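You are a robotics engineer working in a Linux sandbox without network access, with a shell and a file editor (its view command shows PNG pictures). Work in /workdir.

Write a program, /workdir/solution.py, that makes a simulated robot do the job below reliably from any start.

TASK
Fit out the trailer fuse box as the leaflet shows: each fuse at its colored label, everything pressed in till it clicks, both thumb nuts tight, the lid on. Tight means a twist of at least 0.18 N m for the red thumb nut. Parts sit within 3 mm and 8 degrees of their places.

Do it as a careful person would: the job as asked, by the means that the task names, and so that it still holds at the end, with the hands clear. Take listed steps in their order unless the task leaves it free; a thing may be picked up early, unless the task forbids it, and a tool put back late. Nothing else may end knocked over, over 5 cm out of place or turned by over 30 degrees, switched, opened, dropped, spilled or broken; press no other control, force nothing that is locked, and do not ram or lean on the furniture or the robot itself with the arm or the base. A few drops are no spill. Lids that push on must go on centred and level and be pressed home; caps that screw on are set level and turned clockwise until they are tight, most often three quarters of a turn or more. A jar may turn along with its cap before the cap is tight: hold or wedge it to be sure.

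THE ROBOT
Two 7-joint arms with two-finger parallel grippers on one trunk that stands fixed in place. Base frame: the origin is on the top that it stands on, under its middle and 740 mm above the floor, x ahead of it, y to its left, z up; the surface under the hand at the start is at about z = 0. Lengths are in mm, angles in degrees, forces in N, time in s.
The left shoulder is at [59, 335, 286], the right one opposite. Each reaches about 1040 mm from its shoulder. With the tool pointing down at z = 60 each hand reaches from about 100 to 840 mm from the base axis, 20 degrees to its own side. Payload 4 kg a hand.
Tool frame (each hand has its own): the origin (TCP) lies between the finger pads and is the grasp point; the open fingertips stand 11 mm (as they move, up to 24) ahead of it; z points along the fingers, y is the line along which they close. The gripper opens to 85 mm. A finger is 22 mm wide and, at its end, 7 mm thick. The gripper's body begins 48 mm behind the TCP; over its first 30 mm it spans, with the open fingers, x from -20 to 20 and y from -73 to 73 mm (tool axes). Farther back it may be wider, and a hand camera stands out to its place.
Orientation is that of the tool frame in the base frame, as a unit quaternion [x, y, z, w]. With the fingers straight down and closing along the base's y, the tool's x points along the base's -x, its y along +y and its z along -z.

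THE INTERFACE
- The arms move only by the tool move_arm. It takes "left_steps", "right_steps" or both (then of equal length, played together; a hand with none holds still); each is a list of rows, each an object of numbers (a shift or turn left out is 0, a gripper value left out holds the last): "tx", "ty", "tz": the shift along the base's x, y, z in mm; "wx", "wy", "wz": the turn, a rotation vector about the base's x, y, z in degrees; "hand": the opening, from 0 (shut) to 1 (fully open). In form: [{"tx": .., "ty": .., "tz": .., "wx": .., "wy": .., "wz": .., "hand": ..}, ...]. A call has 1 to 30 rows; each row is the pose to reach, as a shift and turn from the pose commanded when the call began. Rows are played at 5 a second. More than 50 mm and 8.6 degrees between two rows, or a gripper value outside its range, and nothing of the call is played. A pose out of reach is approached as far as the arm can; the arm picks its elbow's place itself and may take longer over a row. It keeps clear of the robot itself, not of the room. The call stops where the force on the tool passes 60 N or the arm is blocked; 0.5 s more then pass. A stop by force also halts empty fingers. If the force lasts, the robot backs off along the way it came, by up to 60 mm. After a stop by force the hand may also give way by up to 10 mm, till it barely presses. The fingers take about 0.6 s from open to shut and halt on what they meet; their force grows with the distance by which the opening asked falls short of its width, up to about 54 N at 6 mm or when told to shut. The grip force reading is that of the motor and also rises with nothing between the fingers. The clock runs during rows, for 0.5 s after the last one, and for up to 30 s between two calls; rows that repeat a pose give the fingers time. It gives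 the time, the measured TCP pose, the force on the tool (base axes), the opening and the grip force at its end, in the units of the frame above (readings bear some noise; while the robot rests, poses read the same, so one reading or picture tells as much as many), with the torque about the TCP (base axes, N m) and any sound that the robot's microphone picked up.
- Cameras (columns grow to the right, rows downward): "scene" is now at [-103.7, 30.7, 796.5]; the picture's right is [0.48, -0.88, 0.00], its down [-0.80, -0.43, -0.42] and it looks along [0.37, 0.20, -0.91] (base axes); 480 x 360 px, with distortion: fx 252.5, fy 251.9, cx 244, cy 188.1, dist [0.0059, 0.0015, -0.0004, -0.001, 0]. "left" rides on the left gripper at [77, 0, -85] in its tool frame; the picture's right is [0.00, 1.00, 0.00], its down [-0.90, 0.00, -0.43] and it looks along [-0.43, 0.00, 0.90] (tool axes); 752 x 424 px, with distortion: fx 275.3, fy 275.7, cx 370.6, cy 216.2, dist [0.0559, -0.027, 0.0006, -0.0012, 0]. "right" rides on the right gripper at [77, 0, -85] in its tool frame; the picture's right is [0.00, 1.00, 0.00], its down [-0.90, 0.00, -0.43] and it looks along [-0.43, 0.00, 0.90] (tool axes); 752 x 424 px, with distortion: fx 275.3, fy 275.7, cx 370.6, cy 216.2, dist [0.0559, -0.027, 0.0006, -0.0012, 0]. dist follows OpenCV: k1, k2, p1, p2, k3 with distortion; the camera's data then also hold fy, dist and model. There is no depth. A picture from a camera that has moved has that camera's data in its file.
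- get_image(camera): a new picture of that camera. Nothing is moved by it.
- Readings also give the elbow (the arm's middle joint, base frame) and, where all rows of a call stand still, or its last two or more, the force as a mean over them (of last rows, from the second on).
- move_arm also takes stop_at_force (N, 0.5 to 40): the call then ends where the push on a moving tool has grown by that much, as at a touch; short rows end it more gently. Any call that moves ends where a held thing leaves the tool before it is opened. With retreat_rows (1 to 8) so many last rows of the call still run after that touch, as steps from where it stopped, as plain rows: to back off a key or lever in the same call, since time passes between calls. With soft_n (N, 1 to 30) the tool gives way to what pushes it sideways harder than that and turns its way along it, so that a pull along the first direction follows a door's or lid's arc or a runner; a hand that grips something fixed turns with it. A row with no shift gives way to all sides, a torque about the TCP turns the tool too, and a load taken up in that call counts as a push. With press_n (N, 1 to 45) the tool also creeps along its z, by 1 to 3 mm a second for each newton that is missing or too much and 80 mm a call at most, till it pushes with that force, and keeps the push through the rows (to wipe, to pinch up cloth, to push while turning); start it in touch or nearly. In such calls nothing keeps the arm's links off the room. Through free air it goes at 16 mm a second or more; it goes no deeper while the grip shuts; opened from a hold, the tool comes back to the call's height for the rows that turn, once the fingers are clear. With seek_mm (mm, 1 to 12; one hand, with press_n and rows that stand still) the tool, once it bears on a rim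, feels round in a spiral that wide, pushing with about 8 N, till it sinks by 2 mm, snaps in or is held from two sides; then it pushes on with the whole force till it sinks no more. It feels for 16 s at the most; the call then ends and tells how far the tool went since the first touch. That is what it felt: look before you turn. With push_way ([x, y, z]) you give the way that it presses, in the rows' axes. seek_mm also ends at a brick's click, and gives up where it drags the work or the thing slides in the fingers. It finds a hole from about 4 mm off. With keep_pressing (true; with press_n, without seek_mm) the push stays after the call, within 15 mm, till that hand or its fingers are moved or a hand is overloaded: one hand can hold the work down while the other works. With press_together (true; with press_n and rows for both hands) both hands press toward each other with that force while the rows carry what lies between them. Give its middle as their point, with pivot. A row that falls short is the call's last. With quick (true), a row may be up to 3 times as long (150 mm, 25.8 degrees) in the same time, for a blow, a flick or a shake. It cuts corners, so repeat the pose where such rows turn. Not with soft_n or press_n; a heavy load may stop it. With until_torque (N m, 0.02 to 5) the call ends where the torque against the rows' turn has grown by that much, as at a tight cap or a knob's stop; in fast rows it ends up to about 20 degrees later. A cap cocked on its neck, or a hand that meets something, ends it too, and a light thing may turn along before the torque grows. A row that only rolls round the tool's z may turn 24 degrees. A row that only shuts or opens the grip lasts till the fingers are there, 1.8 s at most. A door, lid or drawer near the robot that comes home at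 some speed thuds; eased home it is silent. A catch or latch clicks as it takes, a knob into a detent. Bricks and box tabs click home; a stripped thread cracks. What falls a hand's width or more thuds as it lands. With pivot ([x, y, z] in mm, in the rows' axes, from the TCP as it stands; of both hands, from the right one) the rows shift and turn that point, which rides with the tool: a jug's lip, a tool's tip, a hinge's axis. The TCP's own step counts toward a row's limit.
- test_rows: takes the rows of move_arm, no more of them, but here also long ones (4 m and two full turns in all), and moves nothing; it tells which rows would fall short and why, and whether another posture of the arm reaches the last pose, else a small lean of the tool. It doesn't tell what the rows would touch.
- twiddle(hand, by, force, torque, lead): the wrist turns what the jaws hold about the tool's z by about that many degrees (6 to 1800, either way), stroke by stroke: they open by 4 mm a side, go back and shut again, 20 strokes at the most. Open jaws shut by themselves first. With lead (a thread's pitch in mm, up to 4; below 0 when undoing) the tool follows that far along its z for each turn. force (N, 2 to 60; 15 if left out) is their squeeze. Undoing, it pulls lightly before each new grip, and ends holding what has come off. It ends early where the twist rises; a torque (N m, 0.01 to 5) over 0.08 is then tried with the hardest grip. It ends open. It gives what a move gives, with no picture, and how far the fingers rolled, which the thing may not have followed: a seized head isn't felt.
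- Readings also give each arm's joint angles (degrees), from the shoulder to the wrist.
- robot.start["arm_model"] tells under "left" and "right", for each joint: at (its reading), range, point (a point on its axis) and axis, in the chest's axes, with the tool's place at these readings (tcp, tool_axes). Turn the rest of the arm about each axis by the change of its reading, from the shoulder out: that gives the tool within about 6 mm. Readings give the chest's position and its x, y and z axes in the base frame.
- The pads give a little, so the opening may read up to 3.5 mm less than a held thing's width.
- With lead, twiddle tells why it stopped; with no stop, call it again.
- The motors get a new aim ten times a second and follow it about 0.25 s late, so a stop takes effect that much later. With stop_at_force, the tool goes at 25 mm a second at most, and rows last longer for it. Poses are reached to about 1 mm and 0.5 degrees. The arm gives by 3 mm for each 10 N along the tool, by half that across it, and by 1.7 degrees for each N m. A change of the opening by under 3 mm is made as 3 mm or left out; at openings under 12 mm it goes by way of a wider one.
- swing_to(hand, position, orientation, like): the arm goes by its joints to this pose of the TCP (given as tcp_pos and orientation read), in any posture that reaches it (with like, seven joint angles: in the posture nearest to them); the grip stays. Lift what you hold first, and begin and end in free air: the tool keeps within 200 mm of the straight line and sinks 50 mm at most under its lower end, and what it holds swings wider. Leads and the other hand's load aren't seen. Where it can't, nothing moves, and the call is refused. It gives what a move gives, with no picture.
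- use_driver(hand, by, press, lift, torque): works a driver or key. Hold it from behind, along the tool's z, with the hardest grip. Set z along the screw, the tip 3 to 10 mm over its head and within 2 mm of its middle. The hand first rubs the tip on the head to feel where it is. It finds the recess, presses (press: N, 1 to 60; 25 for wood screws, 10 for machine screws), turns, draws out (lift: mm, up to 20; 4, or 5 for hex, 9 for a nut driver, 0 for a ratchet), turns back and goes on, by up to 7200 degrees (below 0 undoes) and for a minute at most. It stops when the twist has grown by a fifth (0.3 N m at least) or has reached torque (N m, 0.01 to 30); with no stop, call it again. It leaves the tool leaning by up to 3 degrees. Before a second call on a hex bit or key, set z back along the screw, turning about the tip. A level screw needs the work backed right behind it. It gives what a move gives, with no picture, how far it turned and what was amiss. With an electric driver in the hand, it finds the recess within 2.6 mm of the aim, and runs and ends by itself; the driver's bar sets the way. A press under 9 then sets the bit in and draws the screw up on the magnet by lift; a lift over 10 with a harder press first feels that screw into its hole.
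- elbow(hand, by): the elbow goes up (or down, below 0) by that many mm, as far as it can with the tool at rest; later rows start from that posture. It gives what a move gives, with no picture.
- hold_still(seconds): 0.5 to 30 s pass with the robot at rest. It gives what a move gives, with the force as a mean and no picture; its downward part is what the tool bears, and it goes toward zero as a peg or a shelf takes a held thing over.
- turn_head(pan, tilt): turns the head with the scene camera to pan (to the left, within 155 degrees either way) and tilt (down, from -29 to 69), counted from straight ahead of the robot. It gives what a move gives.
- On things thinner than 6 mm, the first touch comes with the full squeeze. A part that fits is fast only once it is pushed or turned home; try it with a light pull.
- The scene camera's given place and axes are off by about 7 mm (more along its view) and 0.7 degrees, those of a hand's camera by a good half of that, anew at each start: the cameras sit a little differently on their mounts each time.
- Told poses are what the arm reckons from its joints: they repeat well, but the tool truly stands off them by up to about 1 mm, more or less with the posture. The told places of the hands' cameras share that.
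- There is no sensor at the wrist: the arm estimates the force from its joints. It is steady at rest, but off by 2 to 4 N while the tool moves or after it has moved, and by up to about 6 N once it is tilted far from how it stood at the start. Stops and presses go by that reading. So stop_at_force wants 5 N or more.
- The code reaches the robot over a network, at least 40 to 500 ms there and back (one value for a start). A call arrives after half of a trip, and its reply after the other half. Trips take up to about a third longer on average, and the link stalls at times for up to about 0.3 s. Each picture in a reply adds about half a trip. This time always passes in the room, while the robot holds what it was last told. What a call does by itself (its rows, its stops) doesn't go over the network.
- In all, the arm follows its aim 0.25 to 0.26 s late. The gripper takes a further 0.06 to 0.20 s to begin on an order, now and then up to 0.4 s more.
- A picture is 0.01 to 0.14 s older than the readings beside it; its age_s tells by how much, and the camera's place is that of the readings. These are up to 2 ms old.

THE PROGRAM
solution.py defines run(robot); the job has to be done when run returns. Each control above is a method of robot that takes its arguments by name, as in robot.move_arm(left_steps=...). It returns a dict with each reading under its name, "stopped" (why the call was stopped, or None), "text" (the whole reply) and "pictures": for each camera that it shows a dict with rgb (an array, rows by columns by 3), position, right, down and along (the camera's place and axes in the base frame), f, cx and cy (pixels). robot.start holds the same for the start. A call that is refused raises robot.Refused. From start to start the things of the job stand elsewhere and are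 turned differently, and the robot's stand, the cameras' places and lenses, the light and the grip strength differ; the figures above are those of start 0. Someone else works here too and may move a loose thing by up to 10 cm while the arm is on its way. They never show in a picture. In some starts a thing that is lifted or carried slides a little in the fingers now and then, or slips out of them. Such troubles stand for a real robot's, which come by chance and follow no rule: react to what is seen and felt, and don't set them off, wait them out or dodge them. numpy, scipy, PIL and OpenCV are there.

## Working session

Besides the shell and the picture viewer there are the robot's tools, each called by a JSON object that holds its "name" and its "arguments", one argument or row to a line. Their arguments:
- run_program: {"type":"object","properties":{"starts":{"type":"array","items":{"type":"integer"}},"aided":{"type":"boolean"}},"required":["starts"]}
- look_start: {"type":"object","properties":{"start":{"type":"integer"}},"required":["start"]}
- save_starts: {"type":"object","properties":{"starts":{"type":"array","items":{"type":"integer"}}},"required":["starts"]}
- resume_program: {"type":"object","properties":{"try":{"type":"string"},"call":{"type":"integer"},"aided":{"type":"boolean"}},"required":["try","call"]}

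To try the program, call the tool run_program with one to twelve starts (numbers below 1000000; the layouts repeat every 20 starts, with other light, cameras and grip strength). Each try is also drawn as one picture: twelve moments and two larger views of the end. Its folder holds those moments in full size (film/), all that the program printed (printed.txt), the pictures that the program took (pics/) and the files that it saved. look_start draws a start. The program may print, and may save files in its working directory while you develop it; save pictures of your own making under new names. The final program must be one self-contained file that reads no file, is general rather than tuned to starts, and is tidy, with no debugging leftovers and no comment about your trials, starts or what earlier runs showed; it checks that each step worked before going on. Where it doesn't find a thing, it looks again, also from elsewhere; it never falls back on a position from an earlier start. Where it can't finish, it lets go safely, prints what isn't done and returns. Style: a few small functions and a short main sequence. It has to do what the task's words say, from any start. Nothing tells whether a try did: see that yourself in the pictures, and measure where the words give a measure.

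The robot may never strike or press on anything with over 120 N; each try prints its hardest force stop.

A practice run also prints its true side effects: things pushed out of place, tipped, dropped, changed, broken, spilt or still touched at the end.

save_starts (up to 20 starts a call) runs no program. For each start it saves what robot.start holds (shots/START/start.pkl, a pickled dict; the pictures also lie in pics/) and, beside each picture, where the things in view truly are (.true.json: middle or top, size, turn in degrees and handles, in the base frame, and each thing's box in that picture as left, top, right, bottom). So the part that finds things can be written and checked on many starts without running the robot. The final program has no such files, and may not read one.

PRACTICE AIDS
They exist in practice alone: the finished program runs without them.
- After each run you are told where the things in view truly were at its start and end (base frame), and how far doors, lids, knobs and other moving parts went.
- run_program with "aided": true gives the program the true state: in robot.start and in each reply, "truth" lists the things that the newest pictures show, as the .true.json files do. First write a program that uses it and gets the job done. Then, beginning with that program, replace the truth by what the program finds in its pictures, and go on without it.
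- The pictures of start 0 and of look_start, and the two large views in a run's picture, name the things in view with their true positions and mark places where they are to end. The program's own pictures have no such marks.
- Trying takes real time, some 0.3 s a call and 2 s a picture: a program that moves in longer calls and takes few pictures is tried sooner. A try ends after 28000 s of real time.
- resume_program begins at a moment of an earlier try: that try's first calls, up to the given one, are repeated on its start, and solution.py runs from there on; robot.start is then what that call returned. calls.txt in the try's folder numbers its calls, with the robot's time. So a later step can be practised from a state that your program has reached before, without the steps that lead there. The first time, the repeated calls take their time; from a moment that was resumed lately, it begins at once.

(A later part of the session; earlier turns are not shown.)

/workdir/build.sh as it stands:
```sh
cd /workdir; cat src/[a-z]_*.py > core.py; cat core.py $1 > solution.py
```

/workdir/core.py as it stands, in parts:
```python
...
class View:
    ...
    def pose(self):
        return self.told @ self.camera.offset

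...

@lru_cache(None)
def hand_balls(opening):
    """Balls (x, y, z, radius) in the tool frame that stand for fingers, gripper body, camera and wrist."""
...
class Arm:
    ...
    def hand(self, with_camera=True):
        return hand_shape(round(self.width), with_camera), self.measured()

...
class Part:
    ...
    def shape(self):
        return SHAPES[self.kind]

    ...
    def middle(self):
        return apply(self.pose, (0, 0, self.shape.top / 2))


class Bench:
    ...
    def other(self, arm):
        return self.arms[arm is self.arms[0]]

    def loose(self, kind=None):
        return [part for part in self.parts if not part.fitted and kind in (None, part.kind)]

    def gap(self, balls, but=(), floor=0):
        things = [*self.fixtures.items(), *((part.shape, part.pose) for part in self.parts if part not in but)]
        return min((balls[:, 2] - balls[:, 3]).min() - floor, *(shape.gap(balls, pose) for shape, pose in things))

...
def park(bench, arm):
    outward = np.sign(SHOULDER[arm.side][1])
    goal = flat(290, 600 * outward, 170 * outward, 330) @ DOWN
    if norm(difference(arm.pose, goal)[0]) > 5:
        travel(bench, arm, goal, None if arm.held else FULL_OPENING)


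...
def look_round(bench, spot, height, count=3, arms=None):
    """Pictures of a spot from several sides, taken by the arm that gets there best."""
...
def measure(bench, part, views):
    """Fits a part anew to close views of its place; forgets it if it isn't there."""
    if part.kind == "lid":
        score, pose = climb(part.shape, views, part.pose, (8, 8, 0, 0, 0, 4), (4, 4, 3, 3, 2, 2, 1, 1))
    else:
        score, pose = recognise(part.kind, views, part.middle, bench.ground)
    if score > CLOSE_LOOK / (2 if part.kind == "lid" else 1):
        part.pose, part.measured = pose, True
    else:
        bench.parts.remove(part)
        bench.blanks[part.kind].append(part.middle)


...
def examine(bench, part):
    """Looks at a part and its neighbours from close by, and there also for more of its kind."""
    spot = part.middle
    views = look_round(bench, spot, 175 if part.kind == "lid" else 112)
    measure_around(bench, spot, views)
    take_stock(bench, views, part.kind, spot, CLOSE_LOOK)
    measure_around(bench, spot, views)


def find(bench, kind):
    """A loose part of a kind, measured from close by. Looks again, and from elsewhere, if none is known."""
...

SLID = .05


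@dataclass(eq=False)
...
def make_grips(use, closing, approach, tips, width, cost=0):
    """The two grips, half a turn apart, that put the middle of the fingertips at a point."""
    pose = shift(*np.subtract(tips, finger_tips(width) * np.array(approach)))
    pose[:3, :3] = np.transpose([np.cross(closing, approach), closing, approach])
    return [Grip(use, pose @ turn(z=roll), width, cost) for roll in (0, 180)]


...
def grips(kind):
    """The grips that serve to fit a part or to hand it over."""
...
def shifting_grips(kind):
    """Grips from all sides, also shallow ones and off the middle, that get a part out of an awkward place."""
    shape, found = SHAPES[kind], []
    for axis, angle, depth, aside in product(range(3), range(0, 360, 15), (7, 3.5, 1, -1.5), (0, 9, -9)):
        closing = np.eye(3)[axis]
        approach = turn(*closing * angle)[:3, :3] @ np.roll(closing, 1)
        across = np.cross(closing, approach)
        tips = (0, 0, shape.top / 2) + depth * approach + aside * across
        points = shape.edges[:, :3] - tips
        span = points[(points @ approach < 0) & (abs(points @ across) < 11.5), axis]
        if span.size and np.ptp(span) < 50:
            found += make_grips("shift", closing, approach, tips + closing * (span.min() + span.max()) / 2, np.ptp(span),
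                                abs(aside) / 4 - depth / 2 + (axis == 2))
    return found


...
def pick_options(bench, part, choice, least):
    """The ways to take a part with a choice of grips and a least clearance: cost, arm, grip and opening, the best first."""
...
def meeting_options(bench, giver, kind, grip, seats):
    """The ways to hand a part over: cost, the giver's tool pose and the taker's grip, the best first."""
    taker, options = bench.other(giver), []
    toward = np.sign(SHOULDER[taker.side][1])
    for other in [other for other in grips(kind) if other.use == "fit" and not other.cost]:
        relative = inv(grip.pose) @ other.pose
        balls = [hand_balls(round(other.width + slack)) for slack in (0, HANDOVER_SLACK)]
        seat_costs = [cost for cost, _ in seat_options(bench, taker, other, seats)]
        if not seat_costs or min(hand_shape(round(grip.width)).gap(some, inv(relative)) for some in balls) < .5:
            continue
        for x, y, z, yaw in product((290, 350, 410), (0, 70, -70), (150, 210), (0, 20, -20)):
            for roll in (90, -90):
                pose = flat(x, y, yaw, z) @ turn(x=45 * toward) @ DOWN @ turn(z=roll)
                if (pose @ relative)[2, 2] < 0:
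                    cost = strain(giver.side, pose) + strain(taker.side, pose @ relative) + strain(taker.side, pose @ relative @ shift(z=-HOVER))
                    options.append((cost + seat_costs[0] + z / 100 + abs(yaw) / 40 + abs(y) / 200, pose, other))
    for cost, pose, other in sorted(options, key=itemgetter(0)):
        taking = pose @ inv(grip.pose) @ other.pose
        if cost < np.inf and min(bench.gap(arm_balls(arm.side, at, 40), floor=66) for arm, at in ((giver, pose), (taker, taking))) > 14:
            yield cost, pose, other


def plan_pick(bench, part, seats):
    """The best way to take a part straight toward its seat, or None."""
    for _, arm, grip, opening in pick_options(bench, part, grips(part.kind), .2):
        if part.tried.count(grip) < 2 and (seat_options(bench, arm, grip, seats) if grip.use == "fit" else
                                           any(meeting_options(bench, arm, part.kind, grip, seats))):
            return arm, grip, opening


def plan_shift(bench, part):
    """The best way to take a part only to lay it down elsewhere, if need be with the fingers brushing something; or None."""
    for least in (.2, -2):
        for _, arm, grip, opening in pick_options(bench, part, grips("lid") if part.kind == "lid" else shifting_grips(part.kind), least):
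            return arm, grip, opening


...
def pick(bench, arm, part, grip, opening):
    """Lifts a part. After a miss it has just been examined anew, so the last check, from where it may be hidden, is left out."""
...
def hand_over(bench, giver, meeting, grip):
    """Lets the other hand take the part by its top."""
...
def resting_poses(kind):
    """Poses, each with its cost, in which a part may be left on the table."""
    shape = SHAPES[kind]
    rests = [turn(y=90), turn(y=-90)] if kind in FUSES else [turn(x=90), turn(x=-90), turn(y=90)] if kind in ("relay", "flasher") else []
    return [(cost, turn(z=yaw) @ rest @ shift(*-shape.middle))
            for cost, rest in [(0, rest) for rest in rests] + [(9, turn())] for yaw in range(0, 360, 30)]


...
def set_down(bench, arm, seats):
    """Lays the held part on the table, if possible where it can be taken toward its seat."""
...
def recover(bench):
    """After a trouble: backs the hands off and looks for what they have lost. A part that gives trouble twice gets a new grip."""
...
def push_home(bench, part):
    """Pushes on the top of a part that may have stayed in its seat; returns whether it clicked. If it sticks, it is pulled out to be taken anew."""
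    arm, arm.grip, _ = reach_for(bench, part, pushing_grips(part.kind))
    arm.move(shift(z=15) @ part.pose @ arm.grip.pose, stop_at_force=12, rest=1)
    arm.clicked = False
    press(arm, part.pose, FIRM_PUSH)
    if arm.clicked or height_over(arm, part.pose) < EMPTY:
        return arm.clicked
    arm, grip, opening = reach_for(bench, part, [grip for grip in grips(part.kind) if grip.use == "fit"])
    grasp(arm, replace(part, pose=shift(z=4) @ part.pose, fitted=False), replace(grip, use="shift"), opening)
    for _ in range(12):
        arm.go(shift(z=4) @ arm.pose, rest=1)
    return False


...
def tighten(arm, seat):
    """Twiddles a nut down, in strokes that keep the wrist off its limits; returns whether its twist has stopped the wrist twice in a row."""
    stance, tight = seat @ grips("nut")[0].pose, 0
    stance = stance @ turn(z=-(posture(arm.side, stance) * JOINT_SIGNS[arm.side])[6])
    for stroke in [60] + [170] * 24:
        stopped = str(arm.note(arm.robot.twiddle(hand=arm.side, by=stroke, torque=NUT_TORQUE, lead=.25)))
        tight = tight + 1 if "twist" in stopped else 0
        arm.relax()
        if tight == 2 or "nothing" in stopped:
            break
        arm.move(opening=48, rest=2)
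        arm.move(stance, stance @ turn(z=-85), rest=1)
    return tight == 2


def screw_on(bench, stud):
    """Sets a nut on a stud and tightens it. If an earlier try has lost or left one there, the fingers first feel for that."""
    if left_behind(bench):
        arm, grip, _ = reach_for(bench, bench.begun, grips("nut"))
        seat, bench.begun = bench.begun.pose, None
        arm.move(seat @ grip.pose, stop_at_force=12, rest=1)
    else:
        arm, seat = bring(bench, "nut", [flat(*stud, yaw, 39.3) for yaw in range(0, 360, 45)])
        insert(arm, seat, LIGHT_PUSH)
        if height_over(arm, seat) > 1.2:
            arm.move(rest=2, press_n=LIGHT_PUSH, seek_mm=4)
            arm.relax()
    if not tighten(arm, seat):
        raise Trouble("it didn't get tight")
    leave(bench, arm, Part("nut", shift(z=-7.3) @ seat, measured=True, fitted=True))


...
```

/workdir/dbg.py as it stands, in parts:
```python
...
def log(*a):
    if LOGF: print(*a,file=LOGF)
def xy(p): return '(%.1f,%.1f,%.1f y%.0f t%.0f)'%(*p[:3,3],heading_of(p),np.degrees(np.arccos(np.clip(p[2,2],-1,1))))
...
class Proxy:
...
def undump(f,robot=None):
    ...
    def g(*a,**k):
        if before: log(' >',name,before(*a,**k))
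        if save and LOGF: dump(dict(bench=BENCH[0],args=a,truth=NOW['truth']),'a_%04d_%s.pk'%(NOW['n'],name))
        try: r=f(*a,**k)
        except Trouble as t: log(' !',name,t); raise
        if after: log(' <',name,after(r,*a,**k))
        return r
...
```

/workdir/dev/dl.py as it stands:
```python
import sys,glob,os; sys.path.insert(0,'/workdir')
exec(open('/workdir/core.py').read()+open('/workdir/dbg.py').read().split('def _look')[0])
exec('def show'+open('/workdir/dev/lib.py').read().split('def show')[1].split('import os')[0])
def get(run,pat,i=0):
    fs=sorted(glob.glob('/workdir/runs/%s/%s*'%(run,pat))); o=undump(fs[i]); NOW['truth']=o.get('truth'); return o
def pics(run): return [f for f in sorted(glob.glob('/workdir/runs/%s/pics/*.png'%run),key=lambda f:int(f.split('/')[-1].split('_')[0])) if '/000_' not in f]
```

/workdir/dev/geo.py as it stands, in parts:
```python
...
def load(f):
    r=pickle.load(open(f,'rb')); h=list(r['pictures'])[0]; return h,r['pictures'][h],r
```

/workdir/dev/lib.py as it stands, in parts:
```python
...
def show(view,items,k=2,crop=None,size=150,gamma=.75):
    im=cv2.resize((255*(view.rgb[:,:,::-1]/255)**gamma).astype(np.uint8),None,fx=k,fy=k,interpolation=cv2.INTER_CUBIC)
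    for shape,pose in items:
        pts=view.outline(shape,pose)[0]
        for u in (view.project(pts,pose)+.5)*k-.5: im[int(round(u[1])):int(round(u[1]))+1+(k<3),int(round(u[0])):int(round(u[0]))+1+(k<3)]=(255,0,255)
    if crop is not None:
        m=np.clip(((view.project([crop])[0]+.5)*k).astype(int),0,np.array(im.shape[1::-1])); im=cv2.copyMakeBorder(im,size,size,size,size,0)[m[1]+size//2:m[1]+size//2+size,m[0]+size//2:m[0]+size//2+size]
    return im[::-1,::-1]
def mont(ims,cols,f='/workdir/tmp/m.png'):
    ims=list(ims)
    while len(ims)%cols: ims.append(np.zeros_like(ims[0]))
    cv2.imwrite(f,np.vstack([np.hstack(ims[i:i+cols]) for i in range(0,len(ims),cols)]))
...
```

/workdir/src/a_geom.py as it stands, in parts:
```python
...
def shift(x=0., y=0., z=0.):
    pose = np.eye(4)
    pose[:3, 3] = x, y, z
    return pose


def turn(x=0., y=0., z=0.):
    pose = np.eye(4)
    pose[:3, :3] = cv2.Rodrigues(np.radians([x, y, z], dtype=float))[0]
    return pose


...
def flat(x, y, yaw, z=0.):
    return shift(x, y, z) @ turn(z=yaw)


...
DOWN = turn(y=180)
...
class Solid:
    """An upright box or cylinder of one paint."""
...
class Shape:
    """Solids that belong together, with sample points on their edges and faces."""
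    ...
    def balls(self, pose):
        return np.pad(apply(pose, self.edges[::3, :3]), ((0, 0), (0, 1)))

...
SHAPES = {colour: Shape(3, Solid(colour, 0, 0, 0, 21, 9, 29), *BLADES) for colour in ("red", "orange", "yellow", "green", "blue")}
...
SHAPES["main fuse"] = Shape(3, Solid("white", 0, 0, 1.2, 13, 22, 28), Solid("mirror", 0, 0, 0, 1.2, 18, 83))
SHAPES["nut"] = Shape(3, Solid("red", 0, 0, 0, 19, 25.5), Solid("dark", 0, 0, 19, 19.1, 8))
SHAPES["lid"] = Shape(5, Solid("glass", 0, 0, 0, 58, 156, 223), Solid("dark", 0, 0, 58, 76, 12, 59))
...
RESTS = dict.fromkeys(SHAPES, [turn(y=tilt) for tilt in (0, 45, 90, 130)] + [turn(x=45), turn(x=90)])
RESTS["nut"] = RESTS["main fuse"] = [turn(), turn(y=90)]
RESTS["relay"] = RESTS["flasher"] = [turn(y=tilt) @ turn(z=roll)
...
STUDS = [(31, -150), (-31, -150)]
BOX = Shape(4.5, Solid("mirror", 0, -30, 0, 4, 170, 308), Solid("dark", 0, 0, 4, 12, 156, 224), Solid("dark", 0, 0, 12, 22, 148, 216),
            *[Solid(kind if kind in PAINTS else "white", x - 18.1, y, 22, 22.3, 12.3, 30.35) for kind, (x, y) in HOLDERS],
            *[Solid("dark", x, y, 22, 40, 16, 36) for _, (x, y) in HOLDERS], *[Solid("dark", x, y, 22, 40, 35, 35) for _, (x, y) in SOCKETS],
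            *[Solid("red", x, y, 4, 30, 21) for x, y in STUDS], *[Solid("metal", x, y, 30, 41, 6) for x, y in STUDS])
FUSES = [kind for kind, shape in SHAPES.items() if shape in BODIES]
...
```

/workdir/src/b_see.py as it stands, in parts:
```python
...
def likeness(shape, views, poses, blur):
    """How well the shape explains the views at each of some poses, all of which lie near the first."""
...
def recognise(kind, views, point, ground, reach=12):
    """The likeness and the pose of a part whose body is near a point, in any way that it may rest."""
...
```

View /workdir/tmp/m.png

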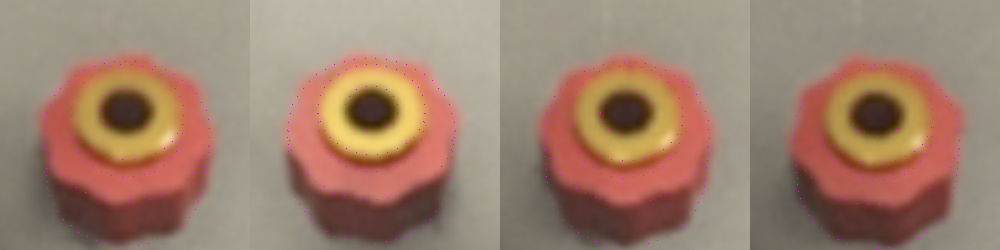

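```bash
cd /workdir; python3 - <<'E'
def sub(p,*pairs):
    s=open(p).read()
    for a,b in pairs:
        assert s.count(a)==1,(p,a); s=s.replace(a,b)
    open(p,'w').write(s)
sub('src/a_geom.py',
 ('Shape(3, Solid("red", 0, 0, 0, 19, 25.5), Solid("dark", 0, 0, 19, 19.1, 8))','Shape(3, Solid("red", 0, 0, 4, 19, 25.5), Solid("yellow", 0, 0, 0, 4, 17), *[Solid("dark", 0, 0, z, z + .1, 8) for z in (-.1, 19)])'),
 ('RESTS["main fuse"] = [turn(), turn(y=90)]','RESTS["main fuse"] = [turn(y=tilt) for tilt in (0, 90, 180)]'))
s=open('src/f_handle.py').read()
a=s.index('@lru_cache(None)\ndef grips'); b=s.index('@lru_cache(None)\ndef shifting_grips')
s=s[:a]+'''def all_round(found):
    return [replace(grip, pose=turn(z=roll) @ grip.pose) for roll in range(0, 360, 45) for grip in found]


@lru_cache(None)
def fitting_grips(kind):
    """Grips by the top of a part, straight or a little tilted."""
    axis, tips, width = {"relay": (1, 13, 28), "flasher": (1, 16, 28), "breaker": (0, 13, 9), "main fuse": (0, 2, 22), "nut": (0, 6, 26.2),
                         "lid": (0, 61, 14)}.get(kind, (0, 8.5, 9))
    found = [grip for tilt in (0, 15, -15, 28, -28)
             for grip in make_grips("fit", AXES[axis], -turn(*AXES[axis] * tilt)[:3, 2], (0, 0, tips + abs(tilt) / 7), width, abs(tilt) / 5)]
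    return all_round(found[:1]) if kind == "nut" else found


@lru_cache(None)
def passing_grips(kind):
    """Grips from the side or from below that leave the top of a part free for the other hand."""
    shape, (x, y, z), found = SHAPES[kind], AXES, []
    if kind == "nut":
        found = all_round(make_grips("hand over", y, x, (5, 0, 10), 26.2, 3) + make_grips("hand over", x, z, (0, 0, 15), 26.2, 3)[:1])
    elif kind == "main fuse":
        for sign in (1, -1):
            found += make_grips("hand over", y, sign * x, (sign * 5, 0, 15), 28, 3) + make_grips("hand over", x, z, (0, sign * 28, 8), 18, 3)
    elif kind != "lid":
        for axis, sign, depth in product((1,), (1, -1), (3.5, 2)) if kind in FUSES else product((0, 1), (1, -1), (7, 2)):
            approach = sign * AXES[1 - axis]
            tips = shape.middle * AXES[axis] + depth * approach + (0, 0, 0 if kind == "relay" and axis else 2.5)
            found += make_grips("hand over", AXES[axis], approach, tips, 2 * shape.half[axis], 3 + 2 * (depth < 3))
    return found


'''+s[b:]
open('src/f_handle.py','w').write(s)
sub('src/f_handle.py',
 ('SLID = .05\n','SLID = .05\nAXES = np.eye(3)\n'),
 ('closing = np.eye(3)[axis]','closing = AXES[axis]'),
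 ('[other for other in grips(kind) if other.use == "fit" and not other.cost]','[other for other in fitting_grips(kind) if not other.cost]'),
 ('turn(x=45 * toward) @ DOWN','turn(x=(45 if relative[2, 2] > -.7 else 90) * toward) @ DOWN'),
 ('if (pose @ relative)[2, 2] < 0:','if (pose @ relative)[2, 2] < .3:'),
 ('pick_options(bench, part, grips(part.kind), .2)','pick_options(bench, part, fitting_grips(part.kind) + passing_grips(part.kind), .2)'),
 ('grips("lid") if part.kind','fitting_grips("lid") if part.kind'),
 ('''    bench.parts.remove(part)
    bench.blanks[part.kind].append(part.middle)
''','''    bench.forget(part)
'''),
 ('''    shape = SHAPES[kind]
    rests = [turn(y=90), turn(y=-90)] if kind in FUSES else [turn(x=90), turn(x=-90), turn(y=90)] if kind in ("relay", "flasher") else []
    return [(cost, turn(z=yaw) @ rest @ shift(*-shape.middle))
            for cost, rest in [(0, rest) for rest in rests] + [(9, turn())] for yaw in range(0, 360, 30)]
''','''    if kind in FUSES:
        rests = [(0, turn(y=90)), (0, turn(y=-90)), (9, turn())]
    elif kind in ("relay", "flasher"):
        rests = [(0, turn(x=90)), (0, turn(x=-90)), (0, turn(y=90)), (9, turn())]
    else:
        rests = [(0, turn())] + [(9, turn(y=tilt)) for tilt in (90, -90, 180) if kind != "lid"]
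    return [(cost, turn(z=yaw) @ rest @ shift(*-SHAPES[kind].middle)) for cost, rest in rests for yaw in range(0, 360, 30)]
'''))
sub('src/g_job.py',
 ('[grip for grip in grips(part.kind) if grip.use == "fit"]','fitting_grips(part.kind)'),
 ('seat @ grips("nut")[0].pose','seat @ fitting_grips("nut")[0].pose'),
 ('bench.begun, grips("nut"))','bench.begun, fitting_grips("nut"))'))
sub('src/d_bench.py',
 ('''    def gap(self, balls, but=(), floor=0):
''','''    def forget(self, part):
        """Notes that a part is not, or no longer, at its place."""
        self.parts.remove(part)
        self.blanks[part.kind].append(part.middle)

    def gap(self, balls, but=(), floor=0):
'''))
sub('src/e_find.py',
 ('''        bench.parts.remove(part)
        bench.blanks[part.kind].append(part.middle)
''','''        bench.forget(part)
'''),
 ('''    """Looks at a part and its neighbours from close by, and there also for more of its kind."""
    spot = part.middle
    views = look_round(bench, spot, 175 if part.kind == "lid" else 112)
''','''    """Looks at a part and its neighbours from close by, and there also for more of its kind. One out of all view is forgotten."""
    spot = part.middle
    try:
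        views = look_round(bench, spot, 175 if part.kind == "lid" else 112)
    except Trouble:
        return bench.forget(part)
'''))
E
cat > tmp/cfg_flip.py <<'E'
TRIES=5; MAXFAIL=2; ONLY=[14,15,16]
def upset(bench,kind,how):
    """test set-up: leaves a part on its head or side on the table"""
    global LOGF
    keep,LOGF=LOGF,None
    seats=[flat(*STUDS[0],y,39.3) for y in range(0,360,45)] if kind=='nut' else [flat(0,-150,y,30) for y in (90,-90)]
    part=find(bench,kind); top=SHAPES[kind].top
    F=shift(z=top)@turn(y=180)
    if how=='head':
        if kind=='nut': plan=plan_pick(bench,part,seats)
        else:
            gs=[replace(g,use='shift') for s in (1,-1) for g in make_grips('fit',AXES[0],-AXES[2],(0,s*28,.6),18)]
            plan=pick_options(bench,part,gs,-1)[0][1:]
        pick(bench,plan[0],part,*plan[1:]); arm=plan[0]
        arm.grip=replace(arm.grip,use='hand over',pose=inv(F)@arm.grip.pose)
        ch=globals()['check_hold']; globals()['check_hold']=lambda *a:None
        m=next(meeting_options(bench,arm,kind,arm.grip,seats)); hand_over(bench,arm,*m[1:]); globals()['check_hold']=ch
        set_down(bench,bench.other(arm),[])
    else:
        gs=[g for g in shifting_grips(kind) if abs(g.pose[2,2]+.707)<.01 and abs(g.pose[1,1])>.9 and 24<g.width<30] if kind=='nut' else [g for s in (1,-1) for g in make_grips('shift',AXES[1],turn(y=45*s)[:3,2]*-1,(0,0,11),28)]
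        plan=pick_options(bench,part,gs,-3)[0][1:]; pick(bench,plan[0],part,*plan[1:])
        rp=globals()['resting_poses']; globals()['resting_poses']=lambda k:[(0,r) for c,r in rp(k) if abs(r[2,2])<.1]
        set_down(bench,plan[0],[]); globals()['resting_poses']=rp
    LOGF=keep
_gb=get_bearings
def get_bearings(bench):
    _gb(bench)
    odd=int(os.getcwd()[-1])%2 if os.getcwd()[-1].isdigit() else int(robot_seed(bench))%2
    for kind,how in (('main fuse',('head','side')[odd]),('nut','head'),('nut','side')):
        try:
            aside=[p for p in bench.loose(kind) if not p.measured]; bench.parts=[p for p in bench.parts if p not in aside]
            for p in aside: p.fitted=True
            bench.parts+=aside; upset(bench,kind,how); log('UPSET',kind,how)
        except Exception as e: LOGF or globals().update(LOGF=open('log.txt','a',buffering=1)); log('UPSET failed',kind,how,traceback.format_exc()[-300:]); recover(bench)
        for p in aside: p.fitted=False
    for a in bench.arms: park(bench,a)
def robot_seed(bench): return bench.fixtures[BOX][1,3]<0
E
sed -i 's/open(.log.txt.,.w.,buffering=1); robot=Proxy/open("log.txt","a",buffering=1); robot=Proxy/' dbg.py
echo 'TRIES=5; MAXFAIL=1; ONLY=[0,1,2,3]' > tmp/cfg_r.py; sh build.sh "dbg.py tmp/cfg_r.py"; python3 -c "
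exec(open('core.py').read())
for k in SHAPES: print(k,len(fitting_grips(k)),len(passing_grips(k)),len(resting_poses(k)),end='; ')"
```

```text
red 10 8 36; orange 10 8 36; yellow 10 8 36; green 10 8 36; blue 10 8 36; breaker 10 8 36; relay 10 16 48; flasher 10 16 48; main fuse 10 8 48; nut 8 24 48; lid 10 0 12; 
```

{"name": "run_program", "arguments": {
  "starts": [111],
  "aided": true
}}

```text
start 111: the program ran to its end; ended at 906 s after 383 calls; force stops 0; side effects: none; picture: runs/044_start111/film.png
truly, at the start (base frame, mm): main fuse middle [307.0, -10.0, 29.0], turned 0.0 degrees; green blade fuse middle [360.0, -116.0, 27.0], turned -90.0 degrees; yellow blade fuse middle [605.0, 2.0, 5.0], turned 42.0 degrees; circuit breaker middle [405.0, -162.0, 32.0], turned -90.0 degrees; orange blade fuse middle [360.0, 22.0, 27.0], turned -90.0 degrees; blue blade fuse middle [405.0, -24.0, 27.0], turned -90.0 degrees; red blade fuse middle [360.0, -24.0, 27.0], turned -90.0 degrees; orange blade fuse middle [396.0, 91.0, 9.0], turned 89.0 degrees; yellow blade fuse middle [360.0, -70.0, 27.0], turned -90.0 degrees; green blade fuse middle [405.0, -116.0, 27.0], turned -90.0 degrees; circuit breaker middle [360.0, -162.0, 32.0], turned -90.0 degrees; plug-in relay middle [290.0, 145.0, 19.0], turned 90.0 degrees; turn signal flasher middle [339.0, -239.0, 14.0], turned 173.0 degrees; plug-in relay middle [452.0, 213.0, 14.0], turned -156.0 degrees; plug-in relay middle [462.0, -219.0, 14.0], turned -51.0 degrees; red thumb nut middle [307.0, -100.0, 32.0], turned -90.0 degrees
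truly, at the end (base frame, mm): main fuse middle [307.0, -10.0, 29.0], turned 0.0 degrees; green blade fuse middle [360.0, -116.0, 27.0], turned -90.0 degrees; yellow blade fuse middle [605.0, 2.0, 5.0], turned 42.0 degrees; circuit breaker middle [405.0, -162.0, 32.0], turned -90.0 degrees; orange blade fuse middle [360.0, 22.0, 27.0], turned -90.0 degrees; blue blade fuse middle [405.0, -24.0, 27.0], turned -90.0 degrees; red blade fuse middle [360.0, -24.0, 27.0], turned -90.0 degrees; orange blade fuse middle [396.0, 91.0, 9.0], turned 89.0 degrees; yellow blade fuse middle [360.0, -70.0, 27.0], turned -90.0 degrees; green blade fuse middle [405.0, -116.0, 27.0], turned -90.0 degrees; circuit breaker middle [360.0, -162.0, 32.0], turned -90.0 degrees; plug-in relay middle [395.0, 192.0, 43.0], turned -90.0 degrees; turn signal flasher middle [396.0, 296.0, 45.0], turned -89.0 degrees; plug-in relay middle [396.0, 348.0, 43.0], turned -90.0 degrees; plug-in relay middle [396.0, 244.0, 43.0], turned -90.0 degrees; red thumb nut middle [307.0, -100.0, 32.0], turned -90.0 degrees
relay at (47, -26): stopped (left hand): the held thing left the tool; the commanded pose is now the measured one
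relay at (47, -78): the fingers didn't get hold of it
```

```bash
cd /workdir; grep "^      relay\|^      nut" runs/044*/log.txt | head; W=150 ./lg '044*' 0 3 '^STEP\| ! \|< measure\|take_stock\|survey'
```

```text
      nut (307.9,-99.2,22.0 y0 t0) m1
      nut (308.0,-159.1,22.0 y1 t0) m1
      relay (447.6,207.9,14.5 y-50 t86) m0
      relay (283.1,145.6,20.6 y88 t91) m0
      relay (452.0,-224.8,17.0 y-150 t90) m0
STEP 0 relay at (47, 78) call 57 clock 172.1 cpu 53
 < measure ('relay', True, 'est [452 213 14] y-52 t90 | err [0. -0.2 0. ] true y-156.0 t90')
 < take_stock ('relay', ['(447.0,207.0,14.0 y-52 t90)', '(283.1,145.6,20.6 y88 t91)', '(452.0,-224.8,17.0 y-150 t90)'])
 < measure ('relay', True, 'est [191 0 14] y-151 t90 | err [-0. -0.3 0. ] true y105.0 t90')
 < take_stock ('relay', ['(186.0,5.6,14.0 y-151 t90)', '(283.1,145.6,20.6 y88 t91)', '(452.0,-224.8,17.0 y-150 t90)'])
STEP 1 flasher at (47, 26) call 144 clock 396.2 cpu 70
 < measure ('flasher', True, 'est [339 -239 14] y84 t90 | err [0.3 -0.2 0. ] true y173.0 t91')
 < take_stock ('flasher', ['(348.9,-239.0,14.0 y84 t90)'])
STEP 2 relay at (47, -26) call 203 clock 505.5 cpu 73
 < measure ('relay', True, 'est [290 143 20] y98 t88 | err [0.3 -1.5 0.7] true y90.0 t90')
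 < take_stock ('relay', ['(282.8,143.8,21.0 y98 t88)', '(452.0,-224.8,17.0 y-150 t90)', '(278.0,212.4,31.7 y102 t95)'])
 ! travel stopped (left hand): the held thing left the tool
 ! set_down stopped (left hand): the held thing left the tool
 < take_stock ('relay', ['(452.0,-224.8,17.0 y-150 t90)', '(278.0,212.4,31.7 y102 t95)', '(181.5,46.7,16.4 y-80 t88)', '(273.5,173.3,33.8 y-5 t100)'])
 < measure ('relay', True, 'est [463 -219 14] y55 t90 | err [0.5 -0.3 0. ] true y-51.0 t90')
 < take_stock ('relay', ['(469.5,-222.4,14.0 y55 t90)', '(278.0,212.4,31.7 y102 t95)', '(181.5,46.7,16.4 y-80 t88)', '(273.5,173.3,33.8 y-5 t100)'])
STEP 3 relay at (47, -78) call 297 clock 714.4 cpu 93
 < measure ('relay', False, 'est [271 212 30] y102 t95 | err [-125.4 -32.1 -13.3] true y-90.0 t0')
 < measure ('relay', True, 'est [282 181 39] y-178 t81 | err [-113.8 -63. -4.5] true y-90.0 t0')
 < take_stock ('relay', ['(181.5,46.7,16.4 y-80 t88)', '(280.5,188.3,37.3 y-178 t81)'])
 ! pick the fingers didn't get hold of it
 < measure ('relay', True, 'est [188 52 14] y-72 t90 | err [0.4 0.6 -0.9] true y111.0 t90')
 < take_stock ('relay', ['(181.4,48.7,15.5 y-72 t90)', '(279.8,191.5,37.3 y-174 t81)'])
```

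```bash
cd /workdir; python3 - <<'E'
import glob,re,json,numpy as np,collections
T=collections.defaultdict(list);F=collections.defaultdict(list)
for f in sorted(glob.glob('runs/02[5-9]*/log.txt')+glob.glob('runs/0[34]*/log.txt')):
    last=None
    for l in open(f):
        m=re.search(r"< recognise \('([a-z ]+)', '([-\d.]+)'",l)
        if m: last=float(m[2])
        m=re.search(r"< measure \('([a-z ]+)', (\w+), 'est \[([^\]]*)\].*err \[([^\]]*)\]",l)
        if m and m[1]!='lid':
            e=np.linalg.norm([float(x) for x in m[4].split()]); k=m[1] if m[1] in('relay','flasher','nut','breaker','main fuse') else 'fuse'
            (T if e<8 else F)[k].append((last,int(float(m[3].split()[2])),round(e),f[5:16]))
for k in T:
    t=sorted(T[k]); print(k,'true n',len(t),'lowest',[x[:2] for x in t[:6]],'median',t[len(t)//2][0]); print('   false',[x[:3] for x in sorted(F[k])[::-1][:14]],len(F[k]))
fs=sorted(glob.glob('runs/043_start111/pics/*.json'),key=lambda f:int(f.split('/')[-1].split('_')[0]))
o=[]
for f in fs[16:]:
    d=json.load(open(f)); p=np.array(d['position']); o.append('%s(%d,%d,%d)'%(f.split('/')[-1][:5].strip('_'),*p))
print(' '.join(o))
E
```

```text
flasher true n 45 lowest [(0.33, 14), (0.34, 15), (0.35, 18), (0.36, 14), (0.36, 14), (0.36, 37)] median 0.39
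   false [(0.02, 14, 96), (0.02, 14, 60)] 2
fuse true n 116 lowest [(0.15, 43), (0.16, 47), (0.16, 47), (0.18, 44), (0.18, 45), (0.37, 18)] median 0.61
   false [(0.17, 44, 8), (0.15, 55, 12), (0.12, 45, 10), (0.12, 42, 9), (-0.22, 5, 100), (-0.22, 5, 58), (-0.25, 5, 60), (-0.29, 5, 77)] 8
relay true n 130 lowest [(0.29, 20), (0.33, 14), (0.33, 19), (0.35, 14), (0.35, 14), (0.35, 18)] median 0.45
   false [(0.29, 39, 130), (0.24, 19, 50), (0.22, 14, 12), (0.21, 24, 32), (0.19, 20, 35), (0.18, 38, 124), (0.16, 55, 64), (0.16, 54, 55), (0.15, 18, 68), (0.14, 30, 130), (0.12, 42, 31), (0.12, 33, 29), (0.11, 13, 318), (0.1, 22, 134)] 20
nut true n 4 lowest [(0.49, 32), (0.51, 32), (0.53, 10), (0.54, 10)] median 0.53
   false [(-0.38, 32, 92)] 1
065_r(442,166,249) 069_r(413,-170,249) 073_r(376,45,249) 076_r(238,-69,249) 083_l(400,114,195) 087_l(575,216,195) 090_l(400,317,195) 094_l(545,286,140) 110_l(281,68,195) 113_l(211,-121,195) 117_l(81,33,194) 123_r(151,71,162) 134_l(487,127,256) 135_r(410,-114,155) 176_r(224,-197,196) 179_r(354,-121,196) 183_r(392,-338,196) 186_r(422,-248,163) 197_l(487,130,258) 198_r(410,-114,155) 209_l(473,295,191) 239_r(349,-174,196) 242_r(517,-112,196) 246_r(479,-329,196) 249_r(529,-266,163) 260_l(487,128,256) 261_r(410,-114,155) 297_l(276,260,195) 300_l(413,145,195) 303_l(238,44,195) 309_r(681,-139,196) 312_r(797,-241,196) 315_r(681,-342,196) 318_r(652,-107,196) 321_r(745,-45,196) 324_r(633,-57,196) 327_r(330,-73,464) 331_r(330,-226,464) 334_r(330,-526,464) 337_r(330,-373,464) 342_l(330,73,463) 346_l(330,226,463) 349_l(329,525,463) 352_l(329,372,463) 358_r(186,106,196) 361_r(315,261,196) 364_r(385,71,196) 367_r(182,26,196) 371_r(65,28,196) 375_r(64,24,197)
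```

```bash
cd /workdir; sh build.sh ""; cat > tmp/t3.py <<'E'
exec(open('/workdir/dev/dl.py').read())
fs=sorted(glob.glob('/workdir/runs/044_start111/a_*measure.pk')); ims=[]
for f in fs:
    o=undump(f); b,part,views=o['args']
    if part.kind=='relay' and norm(part.middle[:2]-(285,165))<30:
        s,pose=recognise('relay',views,part.middle,b.ground); print(f[-18:],round(s,2),xy(pose),[round(likeness(part.shape,[v],pose[None],1)[0],2) for v in views],'pen',BOX.gap(part.shape.balls(pose),b.fixtures[BOX]).round(1))
        ims+=[show(v,[(part.shape,pose)],3,part.middle,300,.5) for v in views]
mont(ims[:6],3)
E
python3 tmp/t3.py
```

```text
/a_0212_measure.pk 0.29 (282.8,143.8,21.0 y98 t88) [np.float64(0.28), np.float64(0.3), np.float64(0.29)] pen 0.0
/a_0308_measure.pk 0.29 (280.5,188.3,37.3 y-178 t81) [np.float64(0.41), np.float64(0.32), np.float64(0.15)] pen -2.1
```

View /workdir/tmp/m.png

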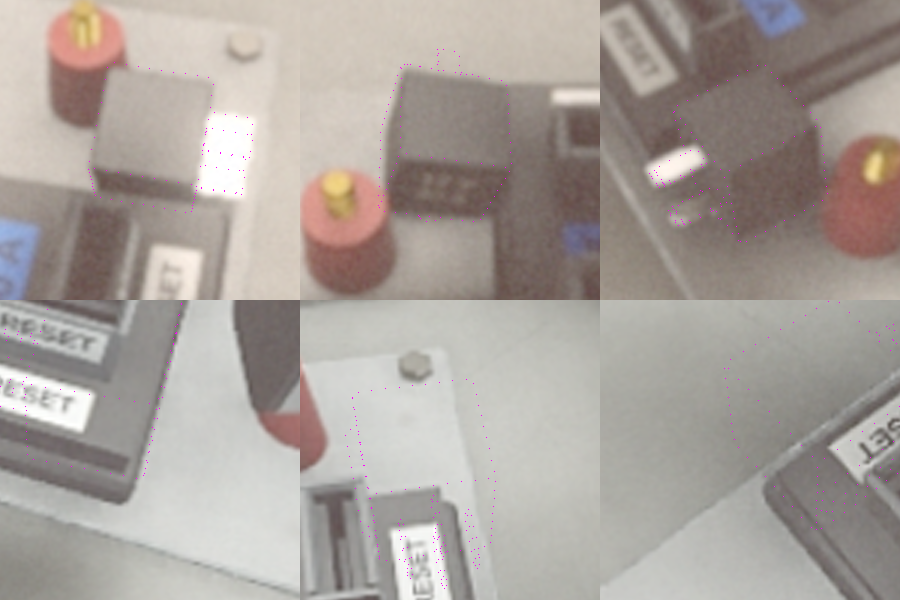

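```bash
cd /workdir && wc -l src/*.py && ls runs | tail -15
```

```text
  181 src/a_geom.py
  295 src/b_see.py
  160 src/c_arm.py
  145 src/d_bench.py
  184 src/e_find.py
  335 src/f_handle.py
  204 src/g_job.py
 1504 total
041_start30
041_start37
042_start22
042_start29
043_start103
043_start104
043_start111
043_start112
043_start113
043_start114
043_start115
043_start116
043_start118
043_start119
044_start111
```

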